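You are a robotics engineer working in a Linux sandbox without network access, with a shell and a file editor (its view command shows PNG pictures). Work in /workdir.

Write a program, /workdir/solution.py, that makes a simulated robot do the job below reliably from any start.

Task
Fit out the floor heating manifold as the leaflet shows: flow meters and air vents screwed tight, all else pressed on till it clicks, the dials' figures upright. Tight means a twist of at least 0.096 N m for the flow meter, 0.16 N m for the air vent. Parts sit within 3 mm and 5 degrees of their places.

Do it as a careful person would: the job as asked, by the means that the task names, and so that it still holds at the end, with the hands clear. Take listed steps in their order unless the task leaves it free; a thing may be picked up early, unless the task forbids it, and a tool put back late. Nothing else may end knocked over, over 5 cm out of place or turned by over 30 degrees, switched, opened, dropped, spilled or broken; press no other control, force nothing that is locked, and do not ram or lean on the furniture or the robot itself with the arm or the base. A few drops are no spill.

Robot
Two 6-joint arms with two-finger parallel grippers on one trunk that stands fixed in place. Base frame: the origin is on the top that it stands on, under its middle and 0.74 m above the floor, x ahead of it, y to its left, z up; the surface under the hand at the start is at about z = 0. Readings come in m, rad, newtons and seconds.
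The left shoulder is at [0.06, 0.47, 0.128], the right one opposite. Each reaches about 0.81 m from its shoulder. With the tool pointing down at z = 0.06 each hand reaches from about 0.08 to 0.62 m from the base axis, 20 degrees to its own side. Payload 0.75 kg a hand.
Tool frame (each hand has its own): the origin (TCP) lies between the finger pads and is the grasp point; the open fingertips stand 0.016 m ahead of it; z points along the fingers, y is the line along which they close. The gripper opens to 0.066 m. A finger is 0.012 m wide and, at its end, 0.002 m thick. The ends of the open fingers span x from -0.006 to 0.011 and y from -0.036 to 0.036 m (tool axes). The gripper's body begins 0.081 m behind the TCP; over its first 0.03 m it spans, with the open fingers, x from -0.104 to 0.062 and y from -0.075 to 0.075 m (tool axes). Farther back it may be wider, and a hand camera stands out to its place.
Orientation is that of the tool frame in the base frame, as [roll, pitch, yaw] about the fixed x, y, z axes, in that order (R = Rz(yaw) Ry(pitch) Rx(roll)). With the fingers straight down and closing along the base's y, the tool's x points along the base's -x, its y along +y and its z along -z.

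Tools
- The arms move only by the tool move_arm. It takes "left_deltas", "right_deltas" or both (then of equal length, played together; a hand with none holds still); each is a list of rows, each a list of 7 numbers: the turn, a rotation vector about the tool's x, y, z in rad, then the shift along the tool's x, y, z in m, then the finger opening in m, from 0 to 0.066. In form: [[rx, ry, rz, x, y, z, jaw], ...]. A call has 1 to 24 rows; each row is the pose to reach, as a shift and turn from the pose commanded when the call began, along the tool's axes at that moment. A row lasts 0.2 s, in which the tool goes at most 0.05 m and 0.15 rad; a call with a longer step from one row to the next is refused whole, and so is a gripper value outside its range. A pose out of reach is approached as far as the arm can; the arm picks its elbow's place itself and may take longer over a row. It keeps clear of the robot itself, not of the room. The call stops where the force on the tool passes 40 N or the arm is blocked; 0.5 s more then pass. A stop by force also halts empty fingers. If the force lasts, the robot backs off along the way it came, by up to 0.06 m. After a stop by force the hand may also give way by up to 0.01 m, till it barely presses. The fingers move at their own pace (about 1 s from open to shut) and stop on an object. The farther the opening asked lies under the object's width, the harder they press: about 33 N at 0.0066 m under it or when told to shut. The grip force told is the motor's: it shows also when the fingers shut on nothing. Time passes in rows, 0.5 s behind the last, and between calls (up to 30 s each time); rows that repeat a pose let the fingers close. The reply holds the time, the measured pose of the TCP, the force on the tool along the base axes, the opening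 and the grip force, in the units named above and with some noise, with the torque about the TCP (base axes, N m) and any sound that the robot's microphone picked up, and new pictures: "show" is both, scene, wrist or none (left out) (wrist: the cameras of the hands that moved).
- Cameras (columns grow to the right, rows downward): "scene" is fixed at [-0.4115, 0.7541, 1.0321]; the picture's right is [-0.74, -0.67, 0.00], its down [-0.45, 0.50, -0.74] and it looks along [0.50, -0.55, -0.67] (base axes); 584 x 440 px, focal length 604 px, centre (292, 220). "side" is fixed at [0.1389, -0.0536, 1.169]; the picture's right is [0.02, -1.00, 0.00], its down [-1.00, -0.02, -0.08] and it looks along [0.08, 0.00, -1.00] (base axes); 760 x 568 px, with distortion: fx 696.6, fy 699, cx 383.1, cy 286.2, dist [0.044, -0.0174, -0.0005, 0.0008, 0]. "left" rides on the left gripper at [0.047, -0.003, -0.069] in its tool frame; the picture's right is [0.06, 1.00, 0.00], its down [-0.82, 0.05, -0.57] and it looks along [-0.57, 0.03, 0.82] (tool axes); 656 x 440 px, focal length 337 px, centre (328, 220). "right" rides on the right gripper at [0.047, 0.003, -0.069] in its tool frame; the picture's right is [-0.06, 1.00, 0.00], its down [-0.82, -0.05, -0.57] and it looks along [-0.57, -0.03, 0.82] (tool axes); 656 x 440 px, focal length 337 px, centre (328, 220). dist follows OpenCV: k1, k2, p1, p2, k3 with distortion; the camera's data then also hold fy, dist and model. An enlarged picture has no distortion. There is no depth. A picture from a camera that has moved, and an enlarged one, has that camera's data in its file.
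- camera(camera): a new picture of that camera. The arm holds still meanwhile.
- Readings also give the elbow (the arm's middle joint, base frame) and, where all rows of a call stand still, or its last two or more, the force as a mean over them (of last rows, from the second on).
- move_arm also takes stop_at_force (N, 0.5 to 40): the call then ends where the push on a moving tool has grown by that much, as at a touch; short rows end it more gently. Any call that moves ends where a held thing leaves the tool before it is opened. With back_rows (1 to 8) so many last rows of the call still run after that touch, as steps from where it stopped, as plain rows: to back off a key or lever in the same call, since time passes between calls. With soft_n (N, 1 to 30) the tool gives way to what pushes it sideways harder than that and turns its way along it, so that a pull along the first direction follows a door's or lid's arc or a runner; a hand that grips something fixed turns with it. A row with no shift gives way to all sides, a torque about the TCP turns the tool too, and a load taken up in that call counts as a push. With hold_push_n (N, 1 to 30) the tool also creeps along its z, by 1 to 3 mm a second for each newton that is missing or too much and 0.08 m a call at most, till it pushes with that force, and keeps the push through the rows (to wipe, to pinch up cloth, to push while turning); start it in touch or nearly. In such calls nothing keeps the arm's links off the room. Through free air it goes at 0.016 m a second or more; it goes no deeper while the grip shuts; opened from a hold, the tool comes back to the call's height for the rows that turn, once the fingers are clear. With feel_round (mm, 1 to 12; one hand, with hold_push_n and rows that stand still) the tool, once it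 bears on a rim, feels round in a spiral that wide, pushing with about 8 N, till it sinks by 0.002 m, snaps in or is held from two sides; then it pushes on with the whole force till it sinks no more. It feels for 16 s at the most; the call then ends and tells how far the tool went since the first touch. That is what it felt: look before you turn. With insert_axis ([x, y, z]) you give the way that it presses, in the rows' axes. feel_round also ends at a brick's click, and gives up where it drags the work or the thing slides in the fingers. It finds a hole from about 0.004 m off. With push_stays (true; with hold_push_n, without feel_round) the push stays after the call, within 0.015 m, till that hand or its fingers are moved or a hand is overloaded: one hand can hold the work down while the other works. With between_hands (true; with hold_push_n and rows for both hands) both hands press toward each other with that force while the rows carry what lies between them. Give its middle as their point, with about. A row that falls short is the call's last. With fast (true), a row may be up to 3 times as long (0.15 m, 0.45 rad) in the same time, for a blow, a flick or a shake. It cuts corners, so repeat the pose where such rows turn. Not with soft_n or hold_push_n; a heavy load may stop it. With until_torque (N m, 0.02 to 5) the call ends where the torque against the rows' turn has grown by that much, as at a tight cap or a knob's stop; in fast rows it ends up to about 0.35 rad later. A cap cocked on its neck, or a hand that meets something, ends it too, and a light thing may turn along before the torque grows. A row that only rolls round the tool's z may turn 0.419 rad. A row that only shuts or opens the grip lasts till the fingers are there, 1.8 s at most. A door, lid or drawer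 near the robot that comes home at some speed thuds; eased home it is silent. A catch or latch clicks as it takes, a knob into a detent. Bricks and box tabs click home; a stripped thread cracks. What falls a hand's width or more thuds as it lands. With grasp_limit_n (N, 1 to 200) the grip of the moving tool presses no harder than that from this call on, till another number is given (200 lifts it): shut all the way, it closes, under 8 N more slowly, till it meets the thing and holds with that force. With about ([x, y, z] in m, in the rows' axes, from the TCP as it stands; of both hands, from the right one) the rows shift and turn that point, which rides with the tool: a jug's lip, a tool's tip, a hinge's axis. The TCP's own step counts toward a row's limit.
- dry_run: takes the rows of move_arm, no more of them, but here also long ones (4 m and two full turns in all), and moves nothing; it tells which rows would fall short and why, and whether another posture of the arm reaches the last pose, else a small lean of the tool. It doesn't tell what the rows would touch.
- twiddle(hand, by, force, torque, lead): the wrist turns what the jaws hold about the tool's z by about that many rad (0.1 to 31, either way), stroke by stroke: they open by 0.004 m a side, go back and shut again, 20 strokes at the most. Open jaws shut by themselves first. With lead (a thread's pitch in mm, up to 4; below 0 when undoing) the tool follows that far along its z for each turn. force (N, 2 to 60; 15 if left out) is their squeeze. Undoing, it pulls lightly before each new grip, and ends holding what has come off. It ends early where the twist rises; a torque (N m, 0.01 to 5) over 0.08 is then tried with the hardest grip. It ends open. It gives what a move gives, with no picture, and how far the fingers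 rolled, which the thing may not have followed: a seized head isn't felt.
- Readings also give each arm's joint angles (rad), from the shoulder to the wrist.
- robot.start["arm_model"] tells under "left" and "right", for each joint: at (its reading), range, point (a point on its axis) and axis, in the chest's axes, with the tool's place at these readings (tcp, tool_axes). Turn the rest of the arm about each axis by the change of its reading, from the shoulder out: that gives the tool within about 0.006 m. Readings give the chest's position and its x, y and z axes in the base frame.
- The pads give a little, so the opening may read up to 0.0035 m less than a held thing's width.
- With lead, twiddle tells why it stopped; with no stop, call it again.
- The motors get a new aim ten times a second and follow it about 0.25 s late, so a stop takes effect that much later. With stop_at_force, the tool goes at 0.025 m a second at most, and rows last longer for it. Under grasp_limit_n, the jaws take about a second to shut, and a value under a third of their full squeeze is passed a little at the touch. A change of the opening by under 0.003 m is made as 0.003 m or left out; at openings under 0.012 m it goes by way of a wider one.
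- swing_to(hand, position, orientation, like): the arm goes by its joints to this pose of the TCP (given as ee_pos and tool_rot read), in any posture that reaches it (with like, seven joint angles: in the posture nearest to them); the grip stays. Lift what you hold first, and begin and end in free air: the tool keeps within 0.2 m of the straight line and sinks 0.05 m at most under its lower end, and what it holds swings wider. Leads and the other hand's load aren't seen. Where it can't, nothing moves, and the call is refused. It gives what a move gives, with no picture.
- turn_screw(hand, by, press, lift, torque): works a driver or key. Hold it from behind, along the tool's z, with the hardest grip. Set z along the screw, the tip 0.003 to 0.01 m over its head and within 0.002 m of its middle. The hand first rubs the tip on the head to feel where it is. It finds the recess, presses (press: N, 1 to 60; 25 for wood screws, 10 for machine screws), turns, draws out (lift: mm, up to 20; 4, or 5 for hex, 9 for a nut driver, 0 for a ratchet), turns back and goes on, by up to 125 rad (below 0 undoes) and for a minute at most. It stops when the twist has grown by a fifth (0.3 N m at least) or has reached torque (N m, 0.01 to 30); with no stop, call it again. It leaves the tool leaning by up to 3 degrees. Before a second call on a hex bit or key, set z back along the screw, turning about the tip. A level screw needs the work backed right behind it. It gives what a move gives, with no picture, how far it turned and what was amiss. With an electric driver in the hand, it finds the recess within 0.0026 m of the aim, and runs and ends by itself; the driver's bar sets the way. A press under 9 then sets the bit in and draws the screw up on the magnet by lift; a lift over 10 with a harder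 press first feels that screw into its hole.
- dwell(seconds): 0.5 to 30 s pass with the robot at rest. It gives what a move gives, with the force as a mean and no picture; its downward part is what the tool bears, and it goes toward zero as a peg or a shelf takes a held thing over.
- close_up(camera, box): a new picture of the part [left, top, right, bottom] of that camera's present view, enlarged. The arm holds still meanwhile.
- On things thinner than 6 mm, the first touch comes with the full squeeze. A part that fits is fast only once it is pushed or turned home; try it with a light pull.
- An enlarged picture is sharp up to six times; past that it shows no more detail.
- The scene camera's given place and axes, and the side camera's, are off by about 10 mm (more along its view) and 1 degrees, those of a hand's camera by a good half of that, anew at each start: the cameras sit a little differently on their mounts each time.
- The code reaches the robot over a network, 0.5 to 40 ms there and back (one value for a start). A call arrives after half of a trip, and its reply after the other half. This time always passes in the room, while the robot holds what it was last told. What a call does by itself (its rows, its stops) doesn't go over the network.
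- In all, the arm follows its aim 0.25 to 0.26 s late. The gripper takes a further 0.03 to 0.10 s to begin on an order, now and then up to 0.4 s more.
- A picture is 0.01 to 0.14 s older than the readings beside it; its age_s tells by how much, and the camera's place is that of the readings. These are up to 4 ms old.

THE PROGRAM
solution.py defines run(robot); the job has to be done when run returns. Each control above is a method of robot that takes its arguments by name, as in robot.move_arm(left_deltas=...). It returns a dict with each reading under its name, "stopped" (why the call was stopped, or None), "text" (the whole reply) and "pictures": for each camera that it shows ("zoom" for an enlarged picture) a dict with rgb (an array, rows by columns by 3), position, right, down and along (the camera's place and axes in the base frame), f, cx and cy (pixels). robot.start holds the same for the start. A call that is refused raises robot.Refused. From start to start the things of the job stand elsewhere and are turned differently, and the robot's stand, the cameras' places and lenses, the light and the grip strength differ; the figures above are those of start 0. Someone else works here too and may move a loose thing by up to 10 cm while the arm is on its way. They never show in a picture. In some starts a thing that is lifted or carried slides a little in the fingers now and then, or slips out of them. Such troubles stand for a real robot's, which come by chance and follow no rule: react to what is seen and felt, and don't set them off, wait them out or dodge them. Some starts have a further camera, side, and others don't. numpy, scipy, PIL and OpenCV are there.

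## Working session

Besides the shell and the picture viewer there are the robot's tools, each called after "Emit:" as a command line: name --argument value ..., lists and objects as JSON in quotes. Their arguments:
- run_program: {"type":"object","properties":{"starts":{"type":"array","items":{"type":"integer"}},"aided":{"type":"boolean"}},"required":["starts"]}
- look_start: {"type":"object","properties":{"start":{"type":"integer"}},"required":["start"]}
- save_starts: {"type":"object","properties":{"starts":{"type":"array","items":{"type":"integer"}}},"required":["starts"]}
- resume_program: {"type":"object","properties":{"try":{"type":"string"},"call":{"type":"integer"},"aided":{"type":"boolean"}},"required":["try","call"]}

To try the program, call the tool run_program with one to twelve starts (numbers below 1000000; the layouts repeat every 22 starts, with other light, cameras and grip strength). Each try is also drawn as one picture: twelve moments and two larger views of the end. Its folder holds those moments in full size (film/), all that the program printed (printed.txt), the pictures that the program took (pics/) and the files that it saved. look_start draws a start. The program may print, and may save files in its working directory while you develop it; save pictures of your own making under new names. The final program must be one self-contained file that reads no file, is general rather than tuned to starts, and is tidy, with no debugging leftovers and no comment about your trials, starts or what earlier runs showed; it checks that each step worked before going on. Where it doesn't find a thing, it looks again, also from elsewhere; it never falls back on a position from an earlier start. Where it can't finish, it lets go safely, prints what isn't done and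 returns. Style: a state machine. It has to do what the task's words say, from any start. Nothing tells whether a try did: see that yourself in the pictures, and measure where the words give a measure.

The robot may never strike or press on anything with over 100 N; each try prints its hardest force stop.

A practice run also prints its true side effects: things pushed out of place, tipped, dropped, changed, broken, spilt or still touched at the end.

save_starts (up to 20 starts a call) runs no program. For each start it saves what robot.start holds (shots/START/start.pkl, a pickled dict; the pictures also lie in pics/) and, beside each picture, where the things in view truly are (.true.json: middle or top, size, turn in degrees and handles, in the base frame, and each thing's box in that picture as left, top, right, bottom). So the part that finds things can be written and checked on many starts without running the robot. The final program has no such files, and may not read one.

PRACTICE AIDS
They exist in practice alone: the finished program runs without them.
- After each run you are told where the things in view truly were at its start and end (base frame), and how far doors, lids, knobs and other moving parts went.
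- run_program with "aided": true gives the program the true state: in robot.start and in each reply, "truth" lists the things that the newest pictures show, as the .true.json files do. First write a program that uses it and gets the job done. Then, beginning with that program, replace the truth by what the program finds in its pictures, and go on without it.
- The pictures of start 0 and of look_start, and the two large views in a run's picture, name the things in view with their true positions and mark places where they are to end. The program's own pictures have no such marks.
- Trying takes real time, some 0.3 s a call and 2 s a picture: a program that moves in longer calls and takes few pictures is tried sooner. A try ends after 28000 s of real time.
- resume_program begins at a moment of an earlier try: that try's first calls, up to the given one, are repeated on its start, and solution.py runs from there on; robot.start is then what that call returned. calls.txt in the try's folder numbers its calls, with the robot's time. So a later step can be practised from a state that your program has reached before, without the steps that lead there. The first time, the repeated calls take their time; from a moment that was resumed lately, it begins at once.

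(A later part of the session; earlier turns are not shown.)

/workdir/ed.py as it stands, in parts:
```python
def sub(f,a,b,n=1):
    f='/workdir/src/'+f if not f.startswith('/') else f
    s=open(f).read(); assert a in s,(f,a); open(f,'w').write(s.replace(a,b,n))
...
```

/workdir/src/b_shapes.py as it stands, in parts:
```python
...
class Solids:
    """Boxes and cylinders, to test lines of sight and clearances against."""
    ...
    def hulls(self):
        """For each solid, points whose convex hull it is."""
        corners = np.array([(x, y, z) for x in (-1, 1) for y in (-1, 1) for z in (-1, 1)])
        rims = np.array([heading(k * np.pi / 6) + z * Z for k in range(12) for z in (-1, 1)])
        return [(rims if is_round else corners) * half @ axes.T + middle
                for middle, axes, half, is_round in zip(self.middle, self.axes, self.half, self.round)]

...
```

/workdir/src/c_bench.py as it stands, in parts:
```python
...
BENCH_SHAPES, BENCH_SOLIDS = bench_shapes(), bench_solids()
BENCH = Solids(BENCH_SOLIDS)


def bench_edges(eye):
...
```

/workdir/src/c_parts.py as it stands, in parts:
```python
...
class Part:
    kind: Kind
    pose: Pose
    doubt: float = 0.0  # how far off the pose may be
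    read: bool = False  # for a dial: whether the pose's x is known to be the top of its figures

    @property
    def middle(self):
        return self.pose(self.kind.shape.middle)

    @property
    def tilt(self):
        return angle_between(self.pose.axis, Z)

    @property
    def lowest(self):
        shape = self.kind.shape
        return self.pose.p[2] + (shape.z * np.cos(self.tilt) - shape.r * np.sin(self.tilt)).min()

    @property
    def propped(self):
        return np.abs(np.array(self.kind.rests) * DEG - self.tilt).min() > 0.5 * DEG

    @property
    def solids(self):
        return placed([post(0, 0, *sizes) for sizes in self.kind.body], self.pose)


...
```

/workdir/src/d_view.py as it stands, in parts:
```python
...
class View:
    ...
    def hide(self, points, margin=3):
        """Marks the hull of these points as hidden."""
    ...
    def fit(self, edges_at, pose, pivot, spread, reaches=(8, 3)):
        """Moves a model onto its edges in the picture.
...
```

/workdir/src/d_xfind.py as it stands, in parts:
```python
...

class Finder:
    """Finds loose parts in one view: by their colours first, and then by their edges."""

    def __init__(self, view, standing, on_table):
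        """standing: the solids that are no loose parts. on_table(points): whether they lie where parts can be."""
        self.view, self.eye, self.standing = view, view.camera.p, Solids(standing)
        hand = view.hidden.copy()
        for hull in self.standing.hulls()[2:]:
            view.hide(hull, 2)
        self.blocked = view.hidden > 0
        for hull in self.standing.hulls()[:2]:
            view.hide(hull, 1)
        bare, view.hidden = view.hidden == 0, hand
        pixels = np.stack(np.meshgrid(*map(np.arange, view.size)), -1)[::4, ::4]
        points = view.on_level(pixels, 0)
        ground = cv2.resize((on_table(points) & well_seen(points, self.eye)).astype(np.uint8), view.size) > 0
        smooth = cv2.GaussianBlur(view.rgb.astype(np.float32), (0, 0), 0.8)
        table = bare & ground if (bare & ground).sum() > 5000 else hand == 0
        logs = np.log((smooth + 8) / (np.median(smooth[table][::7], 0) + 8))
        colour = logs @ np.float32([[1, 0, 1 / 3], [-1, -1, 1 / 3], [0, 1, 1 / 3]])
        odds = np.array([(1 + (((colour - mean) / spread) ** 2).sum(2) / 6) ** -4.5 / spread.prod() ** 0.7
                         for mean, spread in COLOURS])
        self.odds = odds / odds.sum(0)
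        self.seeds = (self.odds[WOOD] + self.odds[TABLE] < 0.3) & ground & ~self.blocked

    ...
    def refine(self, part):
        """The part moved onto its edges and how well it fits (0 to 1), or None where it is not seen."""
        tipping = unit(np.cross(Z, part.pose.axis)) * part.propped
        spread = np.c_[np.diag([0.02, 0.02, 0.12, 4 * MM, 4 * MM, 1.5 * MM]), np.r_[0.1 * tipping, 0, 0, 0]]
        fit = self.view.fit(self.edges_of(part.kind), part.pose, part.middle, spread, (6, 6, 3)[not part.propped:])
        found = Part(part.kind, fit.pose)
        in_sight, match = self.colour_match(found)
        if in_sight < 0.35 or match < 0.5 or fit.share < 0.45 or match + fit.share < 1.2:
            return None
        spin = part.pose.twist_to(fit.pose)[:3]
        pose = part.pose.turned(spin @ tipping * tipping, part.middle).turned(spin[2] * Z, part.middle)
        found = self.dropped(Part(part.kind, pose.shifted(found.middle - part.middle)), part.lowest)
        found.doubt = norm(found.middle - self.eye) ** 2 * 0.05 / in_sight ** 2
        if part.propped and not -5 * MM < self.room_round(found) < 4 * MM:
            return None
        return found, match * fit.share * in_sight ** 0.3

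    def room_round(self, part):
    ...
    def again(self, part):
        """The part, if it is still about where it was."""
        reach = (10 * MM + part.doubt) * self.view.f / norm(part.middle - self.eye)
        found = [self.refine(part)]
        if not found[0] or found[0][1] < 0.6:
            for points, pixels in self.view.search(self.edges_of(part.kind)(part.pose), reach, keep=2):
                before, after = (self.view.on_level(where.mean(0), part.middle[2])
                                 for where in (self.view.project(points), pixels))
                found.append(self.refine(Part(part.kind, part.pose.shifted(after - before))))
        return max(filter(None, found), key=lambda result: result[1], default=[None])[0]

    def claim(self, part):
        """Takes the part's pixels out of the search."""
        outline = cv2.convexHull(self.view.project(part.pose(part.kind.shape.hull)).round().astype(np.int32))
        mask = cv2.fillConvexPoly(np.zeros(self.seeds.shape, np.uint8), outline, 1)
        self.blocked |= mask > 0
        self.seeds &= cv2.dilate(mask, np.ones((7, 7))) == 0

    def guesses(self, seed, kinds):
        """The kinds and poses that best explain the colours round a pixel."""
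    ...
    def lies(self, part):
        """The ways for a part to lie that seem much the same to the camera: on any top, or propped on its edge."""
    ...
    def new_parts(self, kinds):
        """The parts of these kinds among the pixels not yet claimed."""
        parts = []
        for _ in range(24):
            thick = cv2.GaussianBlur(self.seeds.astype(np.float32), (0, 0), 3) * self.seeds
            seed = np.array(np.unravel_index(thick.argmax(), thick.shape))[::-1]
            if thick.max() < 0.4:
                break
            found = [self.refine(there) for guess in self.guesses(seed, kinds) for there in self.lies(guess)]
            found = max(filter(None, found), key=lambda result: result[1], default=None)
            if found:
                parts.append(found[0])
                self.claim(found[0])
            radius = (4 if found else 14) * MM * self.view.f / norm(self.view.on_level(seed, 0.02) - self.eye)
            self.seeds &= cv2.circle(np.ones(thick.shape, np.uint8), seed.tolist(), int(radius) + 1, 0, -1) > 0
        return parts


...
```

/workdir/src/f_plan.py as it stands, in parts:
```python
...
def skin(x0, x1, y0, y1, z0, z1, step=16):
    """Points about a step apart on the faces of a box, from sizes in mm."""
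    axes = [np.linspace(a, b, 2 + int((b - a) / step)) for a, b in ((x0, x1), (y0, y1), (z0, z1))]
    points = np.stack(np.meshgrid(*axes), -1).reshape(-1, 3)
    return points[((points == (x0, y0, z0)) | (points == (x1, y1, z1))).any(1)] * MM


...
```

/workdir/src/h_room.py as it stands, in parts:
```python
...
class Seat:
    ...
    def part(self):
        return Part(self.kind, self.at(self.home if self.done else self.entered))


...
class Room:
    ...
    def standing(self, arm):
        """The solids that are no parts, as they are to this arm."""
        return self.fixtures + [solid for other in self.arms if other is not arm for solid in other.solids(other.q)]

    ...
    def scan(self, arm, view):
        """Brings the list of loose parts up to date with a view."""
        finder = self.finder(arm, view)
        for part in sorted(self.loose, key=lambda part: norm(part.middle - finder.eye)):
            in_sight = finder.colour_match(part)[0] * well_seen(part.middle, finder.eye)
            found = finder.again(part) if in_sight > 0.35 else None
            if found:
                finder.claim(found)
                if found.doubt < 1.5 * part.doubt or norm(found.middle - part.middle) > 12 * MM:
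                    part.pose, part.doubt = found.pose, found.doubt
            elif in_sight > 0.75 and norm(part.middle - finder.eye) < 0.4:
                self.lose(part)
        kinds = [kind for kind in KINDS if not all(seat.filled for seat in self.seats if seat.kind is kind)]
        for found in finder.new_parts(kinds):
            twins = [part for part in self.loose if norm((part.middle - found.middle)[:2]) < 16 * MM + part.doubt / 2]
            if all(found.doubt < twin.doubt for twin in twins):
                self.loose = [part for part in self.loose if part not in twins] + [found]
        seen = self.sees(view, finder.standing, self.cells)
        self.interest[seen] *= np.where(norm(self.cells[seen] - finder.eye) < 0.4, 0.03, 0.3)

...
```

```bash
cd /workdir; cat src/i_choose.py src/j_job.py
```

```text
# ---------------------------------------------------------------- choosing grips

def best_spin(rate, spins=SPINS):
    """The best rating and its spin. rate(spin, floor) may give up once it is under the floor."""
    best = (BEARABLE, None)
    for spin in spins:
        if (score := rate(spin, best[0])) > best[0]:
            best = (score, spin)
    return best


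@dataclass
class Pick:
    arm: Arm
    part: Part
    grip: Pose
    spin: float
    score: float

    @property
    def tool(self):
        return self.part.pose @ Pose(R=about_z(self.spin)) @ self.grip


class Chooser:
    """Chooses arms, parts, grips and seats for one kind of part, in the room as it is now."""

    def __init__(self, room, kind, spoilt=()):
        """spoilt: picks that have failed, and that are the last resort."""
        self.room, self.kind, self.spoilt = room, kind, spoilt
        self.seats = [seat for seat in room.seats if seat.kind is kind and not seat.filled]
        self.space = functools.cache(room.space)
        self.seat_for = functools.cache(self.seat_for)

    def rate_pick(self, arm, part, grip, spin, floor):
        tool = part.pose @ Pose(R=about_z(spin)) @ grip
        if tool.axis[2] > -0.5:
            return -math.inf
        failures = sum(pick.arm is arm and norm(pick.tool.p - tool.p) < 0.01 and norm(pick.tool.twist_to(tool)[:3]) < 0.4
                       for pick in self.spoilt)
        tools = [tool, backed(tool, STAND_OFF), tool.shifted(0.035 * Z)]
        return self.space(arm, part).rate(tools, self.kind.width + PLAY, floor) - 2 * MM * failures

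    def rate_put(self, arm, seat, grip, spin, floor):
        tools = [seat.at(height, spin) @ grip for height in (seat.home, seat.mouth + HOVER)]
        return self.space(arm).rate([*tools, backed(tools[0], STAND_OFF)], self.kind.width + PLAY, floor)

    def seat_for(self, arm, grip, spins=tuple(SPINS)):
        """The rating, spin and seat for a part in this grip. Far seats come first, as near parts would bar the way."""
        home = self.room.calibration.bench().inv(shoulder(arm.hand))
        best = (BEARABLE, None, None)
        for seat in sorted(self.seats, key=lambda seat: seat.tries - norm(seat.spot - home)):
            score, spin = best_spin(functools.partial(self.rate_put, arm, seat, grip), spins)
            if score > best[0]:
                best = (score, spin, seat)
            if best[0] > GOOD:
                break
        return best

    def candidates(self, parts):
        pairs = [(arm, part) for arm in self.room.arms for part in parts]
        bench = self.room.calibration.bench()
        distance = {pair: norm(bench(pair[1].middle) - shoulder(pair[0].hand)) for pair in pairs}
        return [(*pair, grip) for grip in self.kind.grips for pair in sorted(pairs, key=distance.get) if distance[pair] < 0.8]

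    def direct(self, parts):
        """The best pick from which a part goes straight to a seat, or None."""
        best = None
        for arm, part, grip in self.candidates(parts):
            def rate(spin, floor):
                score = self.rate_pick(arm, part, grip, spin, floor)
                if part.read and score > floor:
                    return min(score, self.seat_for(arm, grip, (spin,))[0])
                return score

            if self.seat_for(arm, grip)[0] > (best.score if best else BEARABLE):
                score, spin = best_spin(rate)
                score = min(score, self.seat_for(arm, grip)[0])
                if score > (best.score + 0.5 * MM if best else BEARABLE):
                    best = Pick(arm, part, grip, spin, score)
                if score > GOOD:
                    break
        return best

    def by_way_of_table(self, parts):
        """The best pick from which a part can be laid down where a direct pick gets it, or None."""
        picks = []
        for arm, part, grip in self.candidates(parts):
            score, spin = best_spin(functools.partial(self.rate_pick, arm, part, grip))
            if spin is not None:
                picks.append(Pick(arm, part, grip, spin, score))
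            if sum(pick.score > GOOD for pick in picks) >= 4:
                break
        picks.sort(key=lambda pick: -min(pick.score, GOOD))
        return next((pick for pick in picks[:8] if self.stage(pick.arm, pick.grip, pick.part)), None)

    def choose(self):
        parts = [part for part in self.room.loose if part.kind is self.kind]
        direct = self.direct(parts)
        if direct and direct.score > 0:
            return direct
        relay = self.by_way_of_table(parts)
        return relay if relay and (not direct or relay.score > direct.score + 2 * MM) else direct

    def free_spots(self, *without):
        """Open places on the table, those that both arms reach best first."""
        cells = self.room.cells[self.room.on_table(self.room.cells)]
        gaps = Solids(self.room.fixtures + self.room.part_solids(without)).gaps(cells).min(0)
        base = self.room.calibration.bench()(cells)
        cost = np.max([norm(base - shoulder(hand)) for hand in HANDS], 0) - 2 * np.minimum(gaps, 0.07)
        spots = []
        for k in np.argsort(cost):
            if gaps[k] > 0.04 and base[k, 0] > 0.05 and all(norm(cells[k] - spot) > 0.06 for spot in spots):
                spots.append(cells[k])
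                yield cells[k]

    def stage(self, arm, grip, part=None, anywhere=False):
        """Where to lay down a part in this grip so that a direct pick gets it: that part and the tool's pose, or None."""
        space, kind, tested = self.space(arm, part), self.kind, 0
        for spot in itertools.islice(self.free_spots(part), 40 if anywhere else 8):
            for tilt, lift in itertools.product(kind.rests[:2], (1 * MM, 6 * MM)):
                for bearing in np.arange(0, 360, 45 if tilt else 360) * DEG:
                    laid = kind.at_rest(spot, tilt, bearing)

                    def tool_at(spin):
                        return laid.pose.shifted(lift * Z) @ Pose(R=about_z(spin)) @ grip

                    def rate(spin, floor):
                        tool = tool_at(spin)
                        if tool.axis[2] > -0.4:
                            return -math.inf
                        return space.rate([tool, backed(tool, STAND_OFF), tool.shifted(0.035 * Z)], kind.width + PLAY, floor)

                    score, spin = best_spin(rate)
                    if score > 0:
                        onward = None if anywhere else self.direct([laid])
                        if anywhere or onward and onward.score > (GOOD if tested < 8 else 0):
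                            return laid, tool_at(spin)
                        if (tested := tested + 1) > 24:
                            return None
        return None


# ---------------------------------------------------------------- the job

class State(enum.Enum):
    """Each state is the method of Job of the same name, which returns the next state."""
    LOCATE = "find the manifold and the leaflet"
    PLAN = "choose the next part"
    SEARCH = "look for a part that is missing"
    APPROACH = "bring the hand over the part"
    GRASP = "take the part"
    CARRY = "bring the part over its seat"
    SET_DOWN = "lay the part on the table for another grip"
    INSERT = "put the part into its seat"
    PRESS = "press the part till it clicks"
    RELEASE = "let go and check the part in its seat"
    SCREW = "screw the part tight"
    RECOVER = "get clear after a mishap"
    FINISH = "let go, withdraw and report"
    END = "end"


MOST_STATES, MOST_TRIES, MOST_SEARCHES, MOST_MISHAPS = 900, 8, 30, 40
# Poses of the left tool from which to look at the manifold: x, y, z in mm, yaw and tilt in degrees.
FIRST_VIEWS = ((-125, 120, 280, -25, 5), (-20, 70, 210, -110, -20), (20, 150, 220, 10, 5), (-70, 140, 270, -40, 0),
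               (-40, 230, 280, -70, 0), (-60, 30, 260, -50, -15), (-150, 40, 260, 0, 10))
PRESS_FORCES = (12, 20, 27, 33)
THREAD_PITCH, TIGHT_MARGIN = 1.6 * MM, 1.35


class Job:
    def __init__(self, robot):
        self.room = Room(robot)
        self.arm = self.room.arms[0]
        self.pick = self.seat = self.spin = None
        self.spoilt = []
        self.searches = self.mishaps = 0

    def run(self, state=State.LOCATE):
        for count in itertools.count():
            if state is State.END:
                return
            if count == MOST_STATES:
                state = State.FINISH
            state = self.step(state)

    def step(self, state):
        try:
            return getattr(self, state.name.lower())()
        except Mishap as mishap:
            print(f"Could not {state.value}: {mishap}.")
            self.mishaps += 1
            return State.RECOVER if self.mishaps < MOST_MISHAPS else State.FINISH

    # -- moves that several states use

    def go(self, arm, q, opening=None):
        """Takes an arm to a posture through free air."""
        held = self.room.held
        if not arm.in_step:
            arm.swing(arm.q)
        load = held and (held.pose(held.kind.shape.hull), 0)
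        path = self.room.space(arm).route(q, max(arm.jaw, opening or 0), load)
        if path is None:
            raise Mishap("there is no clear way")
        arm.grip = opening or arm.grip
        arm.follow(path, spin=0.135 if held else 0.25)

    def travel(self, arm, q, opening=None):
        """The same, once the other arm is out of the way."""
        for other in self.room.arms:
            if other is not arm and not other.at_rest:
                self.arm = other
                self.go(other, REST, JAW_OPEN)
        self.arm = arm
        self.go(arm, q, opening)

    def travel_to(self, arm, tool, opening=None):
        q = self.room.space(arm).posture(tool)
        if q is None:
            raise Mishap("a pose is out of reach")
        self.travel(arm, q, opening)

    def look_from(self, arm, q):
        self.travel(arm, q, JAW_OPEN)
        return self.room.look(arm)

    def check_hold(self):
        if abs(self.arm.jaw - self.room.held.kind.width + 2 * MM) > 5.5 * MM:
            raise Mishap(f"the {self.room.held.kind.name} is not in the grip")

    def look_at_held(self):
        """Checks the hold and finds the part in the fingers. Tells whether it was seen."""
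        self.check_hold()
        view = self.room.look(self.arm)
        seen = self.room.sight_held(self.arm, view)
        if seen and self.room.held.kind in DIALS:
            dial = Part(self.room.held.kind, self.arm.tool @ self.room.held.pose)
            if self.room.read_dial(self.arm, view, dial):
                self.room.held = Part(dial.kind, self.arm.tool.inv @ dial.pose, read=True)
        return seen

    def tool_for(self, height, offset=0):
        """The tool's pose that has the held part upright over its seat at this height."""
        return self.seat.at(height, self.spin).shifted(offset) @ self.room.held.pose.inv

    @property
    def held_end(self):
        return (self.arm.tool @ self.room.held.pose).p

    def let_go(self, kind):
        self.arm.line(self.arm.tool)
        self.room.held = None
        self.arm.set_grip(kind.width + PLAY)
        self.arm.line(backed(self.arm.tool, STAND_OFF))

    # -- the states

    def locate(self):
        room, views = self.room, []
        for arm in room.arms[::-1]:
            side, anchored = SIDE[arm.hand], 0
            for x, y, z, yaw, tilt in FIRST_VIEWS:
                tool = Pose(np.array([x, y * side, z]) * MM, about_z(yaw * side * DEG) @ DOWN @ about_y(tilt * DEG))
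                if anchored < 3 and (q := room.space(arm).nearest_posture(tool)) is not None:
                    view = self.look_from(arm, q)
                    anchored += view.anchored
                    views += [(arm, view)] * view.anchored
            if anchored < 2:
                print("The manifold was not found.")
                return State.FINISH
        room.leaflet = find_leaflet([view for _, view in views])[0]
        room.wonder()
        for arm, view in views:
            room.scan(arm, view)
        return State.PLAN

    def plan(self):
        seats = [seat for seat in self.room.seats if not seat.done]
        if not seats or any(seat.tries >= MOST_TRIES for seat in seats):
            return State.FINISH
        if filled := [seat for seat in seats if seat.filled]:
            self.seat = filled[0]
            return State.SCREW
        self.pick = Chooser(self.room, seats[0].kind, self.spoilt).choose()
        return State.APPROACH if self.pick else State.SEARCH

    def search(self):
        room = self.room
        self.searches += 1
        if self.searches > MOST_SEARCHES:
            return State.FINISH
        if self.searches == 1:
            kind = next(seat.kind for seat in room.seats if not seat.done)
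            for part in room.loose:
                if part.kind is kind:
                    part.doubt = 10 * MM
                    room.wonder(part.middle)
        if room.interest.sum() < 15:
            room.wonder()
        if vantage := room.next_vantage():
            room.scan(vantage[0], self.look_from(*vantage))
        return State.PLAN

    def approach(self):
        room, pick = self.room, self.pick
        arm, part, planned = pick.arm, pick.part, pick.tool
        self.travel_to(arm, backed(planned, STAND_OFF), part.kind.width + 2 * PLAY)
        view = room.look(arm)
        part.doubt = max(part.doubt, 3 * MM)
        room.scan(arm, view)
        if part not in room.loose:
            return State.PLAN
        if part.kind in DIALS and not part.read and room.read_dial(arm, view, part):
            return State.PLAN
        rating = Chooser(room, part.kind).rate_pick(arm, part, pick.grip, pick.spin, -math.inf)
        shift = planned.twist_to(pick.tool)
        if norm(shift[3:]) > 12 * MM or norm(shift[:3]) > 0.4 or rating < min(0, pick.score - 1.5 * MM):
            return State.PLAN
        return State.GRASP

    def grasp(self):
        room, pick = self.room, self.pick
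        arm, part = pick.arm, pick.part
        self.spoilt.append(dataclasses.replace(pick, part=dataclasses.replace(part)))
        if room.space(arm, part).rate([pick.tool], arm.jaw) < GOOD:
            arm.grip = part.kind.width + PLAY
        arm.line(backed(pick.tool, 16 * MM))
        found = room.finder(arm, room.look(arm)).again(part)
        if not found:
            arm.line(backed(arm.tool, STAND_OFF - 16 * MM))
            room.lose(part)
            return State.PLAN
        part.pose = found.pose
        arm.line(backed(pick.tool, 14 * MM), within=1 * MM)
        arm.line(pick.tool, step=6 * MM)
        room.loose.remove(part)
        room.held = Part(part.kind, arm.tool.inv @ part.pose, read=part.read)
        room.held.pose.p[1] -= room.held.middle[1]
        arm.set_grip(0)
        self.check_hold()
        arm.line(arm.tool.shifted(0.035 * Z))
        self.searches = 0
        if not self.look_at_held():
            return State.SET_DOWN
        self.spoilt.pop()
        return State.CARRY

    def carry(self):
        held, arm = self.room.held, self.arm
        if held.kind in DIALS and not held.read:
            return State.SET_DOWN
        spins = (0.0,) if held.read else tuple(SPINS)
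        _, self.spin, self.seat = Chooser(self.room, held.kind).seat_for(arm, held.pose.inv, spins)
        if self.seat is None:
            return State.SET_DOWN
        self.travel_to(arm, self.tool_for(self.seat.mouth + HOVER))
        return State.INSERT if self.look_at_held() else State.SET_DOWN

    def set_down(self):
        room, arm, held = self.room, self.arm, self.room.held
        chooser = Chooser(room, held.kind)
        staged = chooser.stage(arm, held.pose.inv) or chooser.stage(arm, held.pose.inv, anywhere=True)
        if not staged:
            return State.FINISH
        laid, tool = staged
        self.travel_to(arm, tool.shifted(0.035 * Z))
        end = tool @ held.pose
        self.look_at_held()
        tool = end @ room.held.pose.inv
        arm.line(tool.shifted(8 * MM * Z))
        arm.line(tool.shifted(-1.5 * MM * Z), step=4 * MM)
        self.let_go(held.kind)
        laid.doubt = 10 * MM
        room.loose.append(laid)
        room.scan(arm, room.look(arm))
        return State.PLAN

    def sink(self, offset):
        """Lowers the part till it bears on something. Tells whether it has entered its seat."""
        seat, height = self.seat, self.held_end[2]
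        while height > seat.home - 3 * MM and self.held_end[2] - height < 2.5 * MM and "snap" not in self.arm.heard:
            height -= 3 * MM
            self.arm.line(self.tool_for(height, offset))
        return self.held_end[2] < (seat.gate + seat.entered) / 2

    def insert(self):
        seat, arm = self.seat, self.arm
        seat.tries += 1
        arm.heard = ""
        if seat.mouth > seat.gate:
            arm.line(self.tool_for(seat.mouth + 3 * MM), within=1.2 * MM)
            arm.line(self.tool_for(seat.gate + 8 * MM), step=12 * MM)
        for k in range(8):
            offset = (k > 1) * 1.4 * MM * heading(2.1 * k + (k > 4) * np.pi / 3)
            arm.line(self.tool_for(seat.gate + 4 * MM, offset), within=1 * MM)
            if not self.look_at_held():
                break
            arm.line(self.tool_for(seat.gate + 3 * MM, offset), within=0.5 * MM)
            if self.sink(offset):
                return State.RELEASE if seat.torque else State.PRESS
        arm.line(self.tool_for(seat.mouth + HOVER))
        return State.SET_DOWN

    def press(self):
        arm = self.arm
        for force in PRESS_FORCES:
            if "snap" not in arm.heard:
                arm.press(self.tool_for(self.held_end[2]), self.held_end, force)
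        return State.RELEASE

    def release(self):
        room, arm, seat = self.room, self.arm, self.seat
        self.let_go(seat.kind)
        seat.filled = True
        pose = room.sight_seated(arm, room.look(arm), seat, seat.entered if seat.torque else seat.home)
        seat.done = not seat.torque
        return State.PLAN

    def screw(self):
        room, seat = self.room, self.seat
        seat.tries += 1
        opening, point = seat.kind.width + 1.5 * PLAY, seat.at(seat.entered + 38 * MM).p
        strokes = max((room.space(arm, seat).strokes(point, opening) for arm in room.arms), key=lambda option: option.value)
        arm = strokes.arm
        if not strokes.postures:
            return State.FINISH
        self.travel_to(arm, backed(room.calibration.tool(arm.hand, strokes.postures[0]), STAND_OFF), opening)
        pose = room.sight_seated(arm, room.look(arm), seat, seat.entered)
        tools = strokes.tools
        turned, tight = 0, 0
        while turned < 6 * 2 * np.pi:
            drop = min(THREAD_PITCH * turned / (2 * np.pi), seat.entered - seat.home) * Z
            postures = [arm.reach(tool.shifted(-drop), q) for tool, q in zip(tools, strokes.postures)]
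            arm.line(tools[0].shifted(-drop), within=1 * MM)
            arm.set_grip(0)
            for stretch in np.array_split(postures[1:], math.ceil(strokes.angle / 1.6)):
                arm.follow(stretch, spin=strokes.spin, lead=arm.lead(stretch[-1], point, 4))
                turned += len(stretch) * 10 * DEG
                tight = tight + 1 if arm.twist > TIGHT_MARGIN * seat.torque else max(0, tight - 1)
                if tight >= 2 and turned > 2.2 * 2 * np.pi:
                    break
            arm.set_grip(opening)
            if tight >= 2 and turned > 2.2 * 2 * np.pi:
                seat.done = True
                break
            arm.follow(postures[-2::-1], spin=max(strokes.spin, 0.25))
        arm.line(backed(arm.tool, STAND_OFF))
        pose = room.sight_seated(arm, room.look(arm), seat, seat.home)
        return State.PLAN

    def recover(self):
        room, arm, held = self.room, self.arm, self.room.held
        if held and abs(arm.jaw - held.kind.width + 2 * MM) < 5.5 * MM:
            arm.line(arm.tool.shifted(0.025 * Z))
            self.look_at_held()
            return State.CARRY
        room.held = None
        if held:
            room.wonder((arm.tool @ held.pose).p)
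        if arm.grip == 0:
            arm.set_grip(max(arm.jaw, held.kind.width if held else 0) + PLAY)
        arm.line(backed(arm.tool, 0.03))
        room.scan(arm, room.look(arm))
        return State.PLAN

    def finish(self):
        for arm in self.room.arms:
            if not arm.at_rest:
                self.go(arm, REST, JAW_OPEN)
        undone = [seat.name for seat in self.room.seats if not seat.done]
        print("Not done: " + ", ".join(undone) if undone else "The manifold is fitted out.")
        return State.END


def run(robot):
    Job(robot).run()
```

```bash
cd /workdir; cat mk.py harness.py h_survey.py h_order.py off.py ed.py t33.py t30.py; ls runs
```

```text
# usage: mk.py [final] | [hook.py ...] [resume=path]
import sys,glob
s=''.join(open(f).read() for f in sorted(glob.glob('/workdir/src/*.py')))
if 'final' not in sys.argv:
    s+=open('/workdir/harness.py').read().replace("print(f\"Could","say(f\"Could")
    s=s.replace('print(f"Could not','say(f"!! Could not')
    for a in sys.argv[1:]:
        s+='\n_RESUME=%r\n'%('/workdir/'+a[7:]) if a.startswith('resume=') else '\n'+open(a).read()
compile(s,'solution','exec'); open('/workdir/solution.py','w').write(s)


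# ================= development harness (not part of the final program)
import os as _os, pickle as _pk, time as _time, sys as _sys, traceback as _tb, json as _json
np.set_printoptions(precision=1, suppress=True, linewidth=200)
_S = {'clock': 0, 'calls': 0, 'n': 0, 'log': []}
def say(*a): print('%.0f #%d' % (_S['clock'], _S['calls']), *a, file=open('dev.txt', 'a'))
def _tw(t): return t * np.r_[[1 / DEG] * 3, [1e3] * 3]
class _Robot:
    def __init__(s, r): s.__dict__.update(r=r, start=r.start, Refused=r.Refused)
    def __getattr__(s, name):
        if name.startswith('__'): raise AttributeError(name)
        def f(**k):
            _S['calls'] += 1
            try: r = getattr(s.r, name)(**k)
            except s.Refused: _S['calls'] -= 1; raise
            _S['clock'] = r.get('clock', _S['clock'])
            extra = [l for l in r['text'].split('\n') if l and not l.startswith(('clock', 'left', 'right', 'chest', 'stops so', 'taken', 'truth'))]
            if extra and name not in ('camera', 'close_up'): say('      !', name, str(extra)[:300])
            return r
        return f
def _wrap(cls, name, after):
    old = getattr(cls, name)
    def new(s, *a, **k):
        t = _time.process_time(); r = old(s, *a, **k); _S['t' + name] = _S.get('t' + name, 0) + _time.process_time() - t
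        after(s, r, *a, **k); return r
    setattr(cls, name, new)
_COL = [(255,0,255),(0,255,0),(255,255,0),(0,255,255),(255,0,0),(0,0,255),(255,0,0)]
def _keep(view, tag, *E):
    im = view.rgb.copy()
    for e in E:
        e, px, n = view.trace(e)
        for p, m in zip(px, e.material): cv2.circle(im, tuple((p * 16).round().astype(int).tolist()), 12, _COL[m], -1, cv2.LINE_AA, 4)
    cv2.imwrite('o%04d_%s.jpg' % (_S['calls'], tag), im[..., ::-1], [1, 88])
def _desc(p): return '%s %s tilt %.0f d%.1f' % (p.kind.name, (p.middle * 1e3).round(), np.arccos(np.clip(p.pose.axis[2], -1, 1)) / DEG, p.doubt * 1e3)
_old_absorb = Calibration.absorb
def _absorb(s, at, pivot, fit): _S['fit'] = '%.2f %d %s' % (fit.share, fit.count, _tw(Pose(pivot).twist_to(fit.pose @ Pose(pivot)))); _old_absorb(s, at, pivot, fit)
Calibration.absorb = _absorb
def _look(s, v, arm):
    say('    look', arm.hand[0], _S['fit'] if v.anchored else 'free'); _S['view'] = v
    _pk.dump(dict(rgb=v.rgb, f=v.f, centre=v.centre, cam=(v.camera.p, v.camera.R), tool=(arm.tool.p, arm.tool.R), jaw=arm.jaw, hand=arm.hand, q=arm.q, bench=s.calibration.state[:4].copy(), leaflet=(s.leaflet.p, s.leaflet.R), state=_S.get('state'),
                  held=s.held and (s.held.kind.name, s.held.pose.p, s.held.pose.R), seats=[(t.filled, t.done) for t in s.seats], loose=[(p.kind.name, p.pose.p, p.pose.R, p.doubt) for p in s.loose], other=[a.q for a in s.arms]), open('v%04d.pk' % _S['calls'], 'wb'))
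_wrap(Room, 'look', _look)
def _scan(s, r, arm, view):
    _keep(view, 'scan', *[p.kind.shape.edges(p.pose, view.camera.p) for p in s.loose]); now = {id(p): _desc(p) for p in s.loose}; was = _S.get('known', {})
    say('    scan missing', [s.missing(k) for k in KINDS], 'interest %.0f' % s.interest.sum(), '+', [d for i, d in now.items() if i not in was], '-', [d for i, d in was.items() if i not in now]); _S['known'] = now; _S.setdefault('refs', []).extend(s.loose)
_wrap(Room, 'scan', _scan)
_old_locate = View.locate
def _locate(s, *a, **k): f = _S['last'] = _old_locate(s, *a, **k); return f
View.locate = _locate
def _held(s, r, arm, view):
    H = s.held.pose; say('    held', r, '%.2f %d' % (_S['last'].share, _S['last'].count), 'mid', s.held.middle * 1e3, 'lean %.1f %.1f' % (np.arctan2(H.axis[0], -H.axis[2]) / DEG, np.arcsin(H.axis[1]) / DEG), 'jaw %.1f' % (arm.jaw * 1e3))
    _keep(view, 'held', s.held.kind.shape.edges(arm.tool @ H, view.camera.p))
_wrap(Room, 'sight_held', _held)
def _seated(s, r, arm, view, seat, height):
    f = _S['last']; say('    seated', seat.name, r is not None, '%.2f %d' % (f.share, f.count), _tw(seat.at(seat.home).twist_to(f.pose))); _keep(view, 'seated', seat.kind.shape.edges(f.pose, view.camera.p))
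_wrap(Room, 'sight_seated', _seated)
def _choose(s, p):
    say('  pick', p and (p.arm.hand, _desc(p.part), 'lean %.0f' % (np.arctan2(-p.grip.axis[0], -p.grip.axis[2]) / DEG), 'spin %.0f' % (p.spin / DEG), 'score %.1f' % (p.score * 1e3)))
_wrap(Chooser, 'choose', _choose)
def _line(s, r, goal, *a, **k):
    if _S.get('state') in ('GRASP', 'INSERT', 'SET_DOWN'): say('      line z %.1f' % (goal.p[2] * 1e3), _tw(goal.twist_to(s.tool))[3:], 'F', s.force)
_wrap(Arm, 'line', _line)
_wrap(Arm, 'press', lambda s, r, tool, point, force: say('      press', force, 'z %.1f' % (point[2] * 1e3), _tw(tool.twist_to(s.tool)), 'F', s.force))
def _follow(s, r, path, *a, **k):
    if 'lead' in k: say('      turn %.0f twist %.2f z %.1f jaw %.1f' % (len(path) * 10, s.twist, s.tool.p[2] * 1e3, s.jaw * 1e3), 'F', s.force)
_wrap(Arm, 'follow', _follow)
_wrap(Space, 'strokes', lambda s, r, *a: say('    strokes', s.arm.hand, 'lean %.0f angle %.0f' % (r.lean / DEG, r.angle / DEG)))
for _c, _n in ((Space, 'route'), (Room, 'next_vantage')): _wrap(_c, _n, lambda *a, **k: None)
class _Pickler(_pk.Pickler):
    def persistent_id(s, o):
        if isinstance(o, _Robot): return 'robot'
        if isinstance(o, Kind): return o.name
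        if isinstance(o, State): return 'S:' + o.name
    def reducer_override(s, o):
        if isinstance(o, type) and globals().get(o.__name__) is o and o.__module__ == __name__: return eval, ('__import__("builtins")._G[%r]' % o.__name__,)
        return NotImplemented
class _Unpickler(_pk.Unpickler):
    def persistent_load(s, i): return _S['robot'] if i == 'robot' else State[i[2:]] if i[:2] == 'S:' else next(k for k in KINDS if k.name == i)
import builtins as _b; _b._G = globals()
_old_step = Job.step
def _step(s, state):
    _S['state'] = state.name; say(state.name, s.seat.name if s.seat and state.name in ('INSERT', 'SCREW') else '')
    with open('j%04d.pk' % _S['calls'], 'wb') as f: _Pickler(f).dump((s, state, _S['calls']))
    r = _old_step(s, state)
    return _HOOK(s, state, r)
Job.step = _step
def _HOOK(job, state, nxt): return nxt
_RESUME = None
def run(robot):
    R = _S['robot'] = _Robot(robot)
    try:
        if _RESUME:
            job, state, _S['calls'] = _Unpickler(open(_RESUME, 'rb')).load(); R.start = _pk.load(open(_os.path.dirname(_RESUME) + '/start.pk', 'rb'))
        else:
            job, state = Job(R), State.LOCATE
        _pk.dump(R.start, open('start.pk', 'wb'))
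        job.run(state)
    except Exception:
        say(_tb.format_exc()); print('crashed')
    say({k: round(v) for k, v in _S.items() if k[0] == 't'}, 'cpu', round(_time.process_time()))
_old_take = Arm.take
def _take(s, reply):
    _old_take(s, reply); _S['reply'] = reply
Arm.take = _take
_old_send = Arm.send
def _send(s, aims, **o):
    try: _old_send(s, aims, **o)
    finally:
        with open('moves.pk', 'ab') as f: _pk.dump((_S['calls'], _S.get('state'), s.hand, np.array(aims), s.q, s.force, np.array(_S['reply'][s.hand + '_ft_torque']), s.jaw, _S['clock']), f)
Arm.send = _send
def _HOOK(job,state,nxt):
    if nxt is State.PLAN:
        room=job.room
        for k in range(14):
            if not any(room.missing(kind)>0 for kind in KINDS): break
            if room.interest.sum()<15: room.wonder()
            v=room.next_vantage()
            if v: room.scan(v[0],job.look_from(*v))
        with open('world.pk','wb') as f: _Pickler(f).dump((job,nxt,_S['calls']))
        return State.END
    return nxt
_START=int(_os.getcwd().split('start')[-1])
_ORD={0:None,1:(VENT,),2:DIALS,3:(RING,ACTUATOR)}[_START//22%4]
def _HOOK(job,state,nxt):
    if state is State.LOCATE:
        if _ORD: job.room.seats=[s for s in job.room.seats if s.kind in _ORD]
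        else: job.room.seats=[s for s in job.room.seats if s.kind is METER][1:3]+[s for s in job.room.seats if s.kind is COLLAR][1:3]
        if _ORD and RING in _ORD: job.room.seats=[job.room.seats[i] for i in (0,3,4,7)]
    if job.mishaps>3 or _S['clock']>420: return State.END
    return nxt
def _rd(s,arm,view,dial):
    px=view.project(dial.pose(0.03*Z)); r=0.026*view.f/norm(dial.middle-view.camera.p)
    box=np.r_[np.maximum(px-r,0),np.minimum(px+r,view.size-1)].round().astype(int).tolist()
    z=s.robot.close_up(camera=arm.hand,box=box)['pictures']['zoom']
    _pk.dump(dict(z=z,box=box,rgb=view.rgb,cam=(view.camera.p,view.camera.R),f=view.f,centre=view.centre,dial=(dial.pose.p,dial.pose.R),kind=dial.kind.name),open('z%04d.pk'%_S['calls'],'wb'))
    dial.read=True; return True
Room.read_dial=_rd
# offline: load a job checkpoint with the present source
import glob as _g, pickle, time, json, sys, os
exec(compile(''.join(open(f).read() for f in sorted(_g.glob('/workdir/src/*.py')))+open('/workdir/harness.py').read(),'all_src','exec'))
from mont import mont
def say(*a): print(*a)
class _Fake:
    Refused=KeyError
def load(path):
    f=_Fake(); f.start=pickle.load(open(os.path.dirname(path)+'/start.pk','rb')); _S['robot']=_Robot(f)
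    return _Unpickler(open(path,'rb')).load()[0]
def loadview(path):
    d=pickle.load(open(path,'rb'))
    v=View(dict(rgb=d['rgb'],f=d['f'],cx=d['centre'][0]+.5,cy=d['centre'][1]+.5),Pose(*d['cam'])); T=Pose(*d['tool'])
    for k in finger_hulls(d['jaw']): v.hide(T(k),3)
    return v,d
COL={'dark':(255,0,255),'red':(0,255,0),'blue':(255,255,0),'brass':(0,255,255),'white':(255,0,0),'wood':(0,0,255),'bright':(255,0,0)}
def draw(v,E,s=1,im=None):
    if im is None: im=cv2.resize(v.rgb,None,fx=s,fy=s,interpolation=cv2.INTER_CUBIC)
    E,px,n=v.trace(E)
    for p,m in zip(px,E.material): cv2.circle(im,tuple(((p+.5)*s*16-8).round().astype(int).tolist()),14,COL.get(MATERIALS[m],(255,128,0)),-1,cv2.LINE_AA,4)
    return im
def sub(f,a,b,n=1):
    f='/workdir/src/'+f if not f.startswith('/') else f
    s=open(f).read(); assert a in s,(f,a); open(f,'w').write(s.replace(a,b,n))
def between(f,a,b,new):
    f='/workdir/src/'+f if not f.startswith('/') else f
    s=open(f).read(); i=s.index(a); j=s.index(b,i+1) if b else len(s); open(f,'w').write(s[:i]+new+s[j:])
exec(open('off.py').read())
run=sys.argv[1]
job=load(run+'/world.pk'); room=job.room; B=room.calibration.bench()
s=int(run.split('start')[-1])%22
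T=json.load(open(f'shots/{s}/pics/000_scene.true.json'))['things']
print([room.missing(k) for k in KINDS])
room.loose=[]; _S['known']={}
out=[]
for f in sorted(_g.glob(run+'/v*.pk')):
    v,d=loadview(f); arm=room.arms[HANDS.index(d['hand'])]
    for a,q in zip(room.arms,d['other']): a.q=q
    t=time.time(); parts=room.finder(arm,v).new_parts(KINDS)
    pp=[p for p in parts if p.propped]
    print(f[-8:],len(parts),'%.1fs'%(time.time()-t),[(_desc(p),B(p.middle)*1e3) for p in pp])
    im=v.rgb.copy()
    for p in parts: draw(v,p.kind.shape.edges(p.pose,v.camera.p),1,im)
    out.append(im)
mont(out[:12],'v/a.png',4,.7)
from off import *
job=load('runs/016_start0/j0026.pk'); room=job.room
print(room.calibration.state[:4]*1e3, room.leaflet.p*1e3)
room.seats=leaflet_seats()
ch=Chooser(room,METER)
t=time.time()
for arm in room.arms:
  for gi,g in enumerate(METER.grips):
    row=[]
    for seat in ch.seats:
        sc,sp=best_spin(functools.partial(ch.rate_put,arm,seat,g)); row.append('%5.1f'%(sc*1e3) if sp is not None else '    -')
    row.append('|')
    for p in room.loose:
        if p.kind is METER:
            sc,sp=best_spin(functools.partial(ch.rate_pick,arm,p,g)); row.append('%5.1f'%(sc*1e3) if sp is not None else '    -')
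    print(arm.hand[0],'%4.0f'%(np.arctan2(-g.axis[0],-g.axis[2])/DEG),*row)
print([_desc(p) for p in room.loose if p.kind is METER],time.time()-t)
003_start1
004_start1
005_start1
006_start1
006_start2
006_start3
006_start4
006_start5
006_start6
007_start1
008_start1
009_start1
009_start2
009_start3
010_start1
011_start1
012_start3
013_start25
013_start3
013_start47
014_start25
014_start3
015_start0
016_start0
016_start22
016_start44
016_start66
017_start22
018_start44
019_start0
019_start1
019_start10
019_start2
019_start3
019_start4
019_start5
019_start6
019_start7
019_start8
019_start9
```

View /workdir/start0/pics/000_side.png

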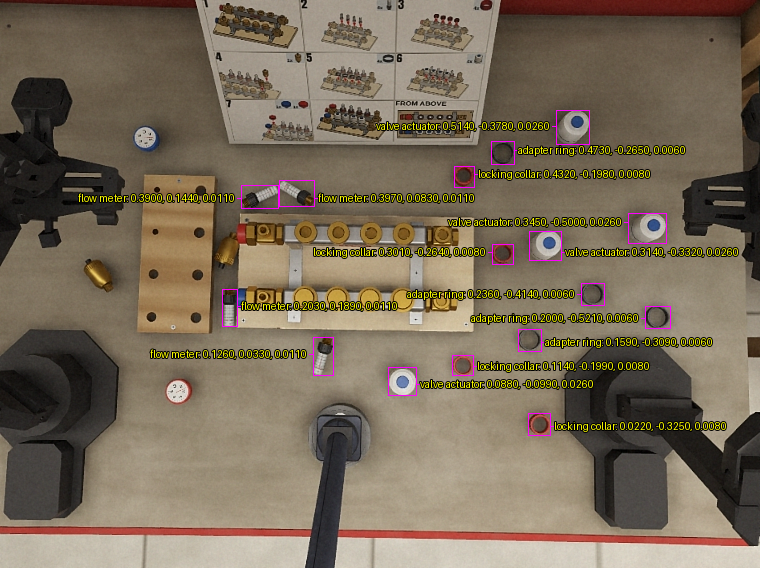

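View /workdir/v/a.png

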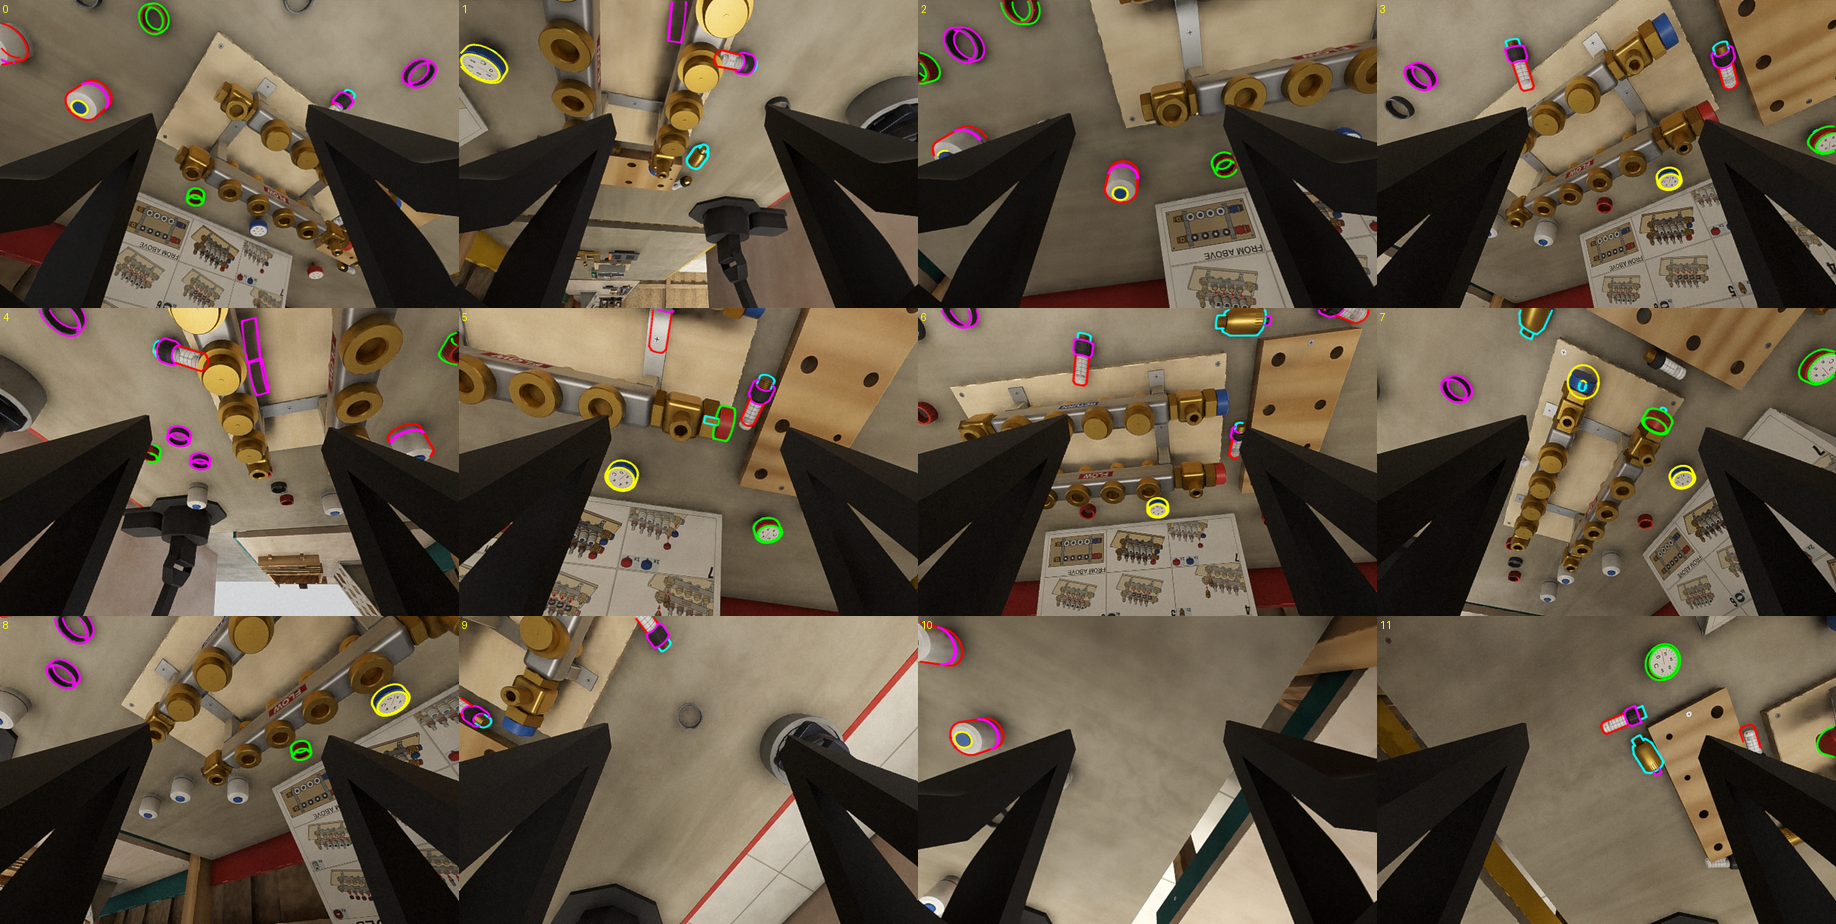

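```bash
cd /workdir; cat > e1.py <<'EOF'
from ed import *
sub('c_parts.py',"    read: bool = False ","    merit: float = 1.0  # how well it fitted the picture\n    read: bool = False ")
sub('c_bench.py',"BENCH = Solids(BENCH_SOLIDS)\n","BENCH = Solids(BENCH_SOLIDS)\nBENCH_CAPS = [place(shape.hull) for shape, place in BENCH_SHAPES if shape.skin[0] in (\"red\", \"blue\")]\n")
sub('d_xfind.py',"""        for hull in self.standing.hulls()[2:]:
            view.hide(hull, 2)
""","""        for hull in self.standing.hulls()[2:] + BENCH_CAPS:
            view.hide(hull, 3)
""")
sub('d_xfind.py','''"""The part moved onto its edges and how well it fits (0 to 1), or None where it is not seen."""''','''"""The part moved onto its edges, or None where it is not seen."""''')
sub('d_xfind.py',"""        return found, match * fit.share * in_sight ** 0.3
""","""        found.merit = match * fit.share * in_sight ** 0.3
        found.dbg = (match, fit.share, in_sight)
        return found
""")
sub('d_xfind.py',"found[0][1] < 0.6","found[0].merit < 0.6")
sub('d_xfind.py',"return max(filter(None, found), key=lambda result: result[1], default=[None])[0]","return best_of(found)")
sub('d_xfind.py',"""            found = [self.refine(there) for guess in self.guesses(seed, kinds) for there in self.lies(guess)]
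            found = max(filter(None, found), key=lambda result: result[1], default=None)
            if found:
                parts.append(found[0])
                self.claim(found[0])
""","""            found = best_of(self.refine(there) for guess in self.guesses(seed, kinds) for there in self.lies(guess))
            if found:
                parts.append(found)
                self.claim(found)
""")
sub('d_xfind.py',"class Finder:","def best_of(parts):\n    return max(filter(None, parts), key=lambda part: part.merit, default=None)\n\n\nclass Finder:")
sub('h_room.py',"part.pose, part.doubt = found.pose, found.doubt","part.pose, part.doubt = found.pose, found.doubt\n                part.merit = max(part.merit, found.merit)")
EOF
python3 e1.py; python3 mk.py h_survey.py; tail -3 runs/019_start2/dev.txt
```

```text
14 #12     look l 0.84 979 [ 2.8 -2.6  0.6  9.   4.6 -2.4]
14 #12 FINISH 
16 #13 {'troute': 0, 'tfollow': 0, 'tlook': 1} cpu 1
```

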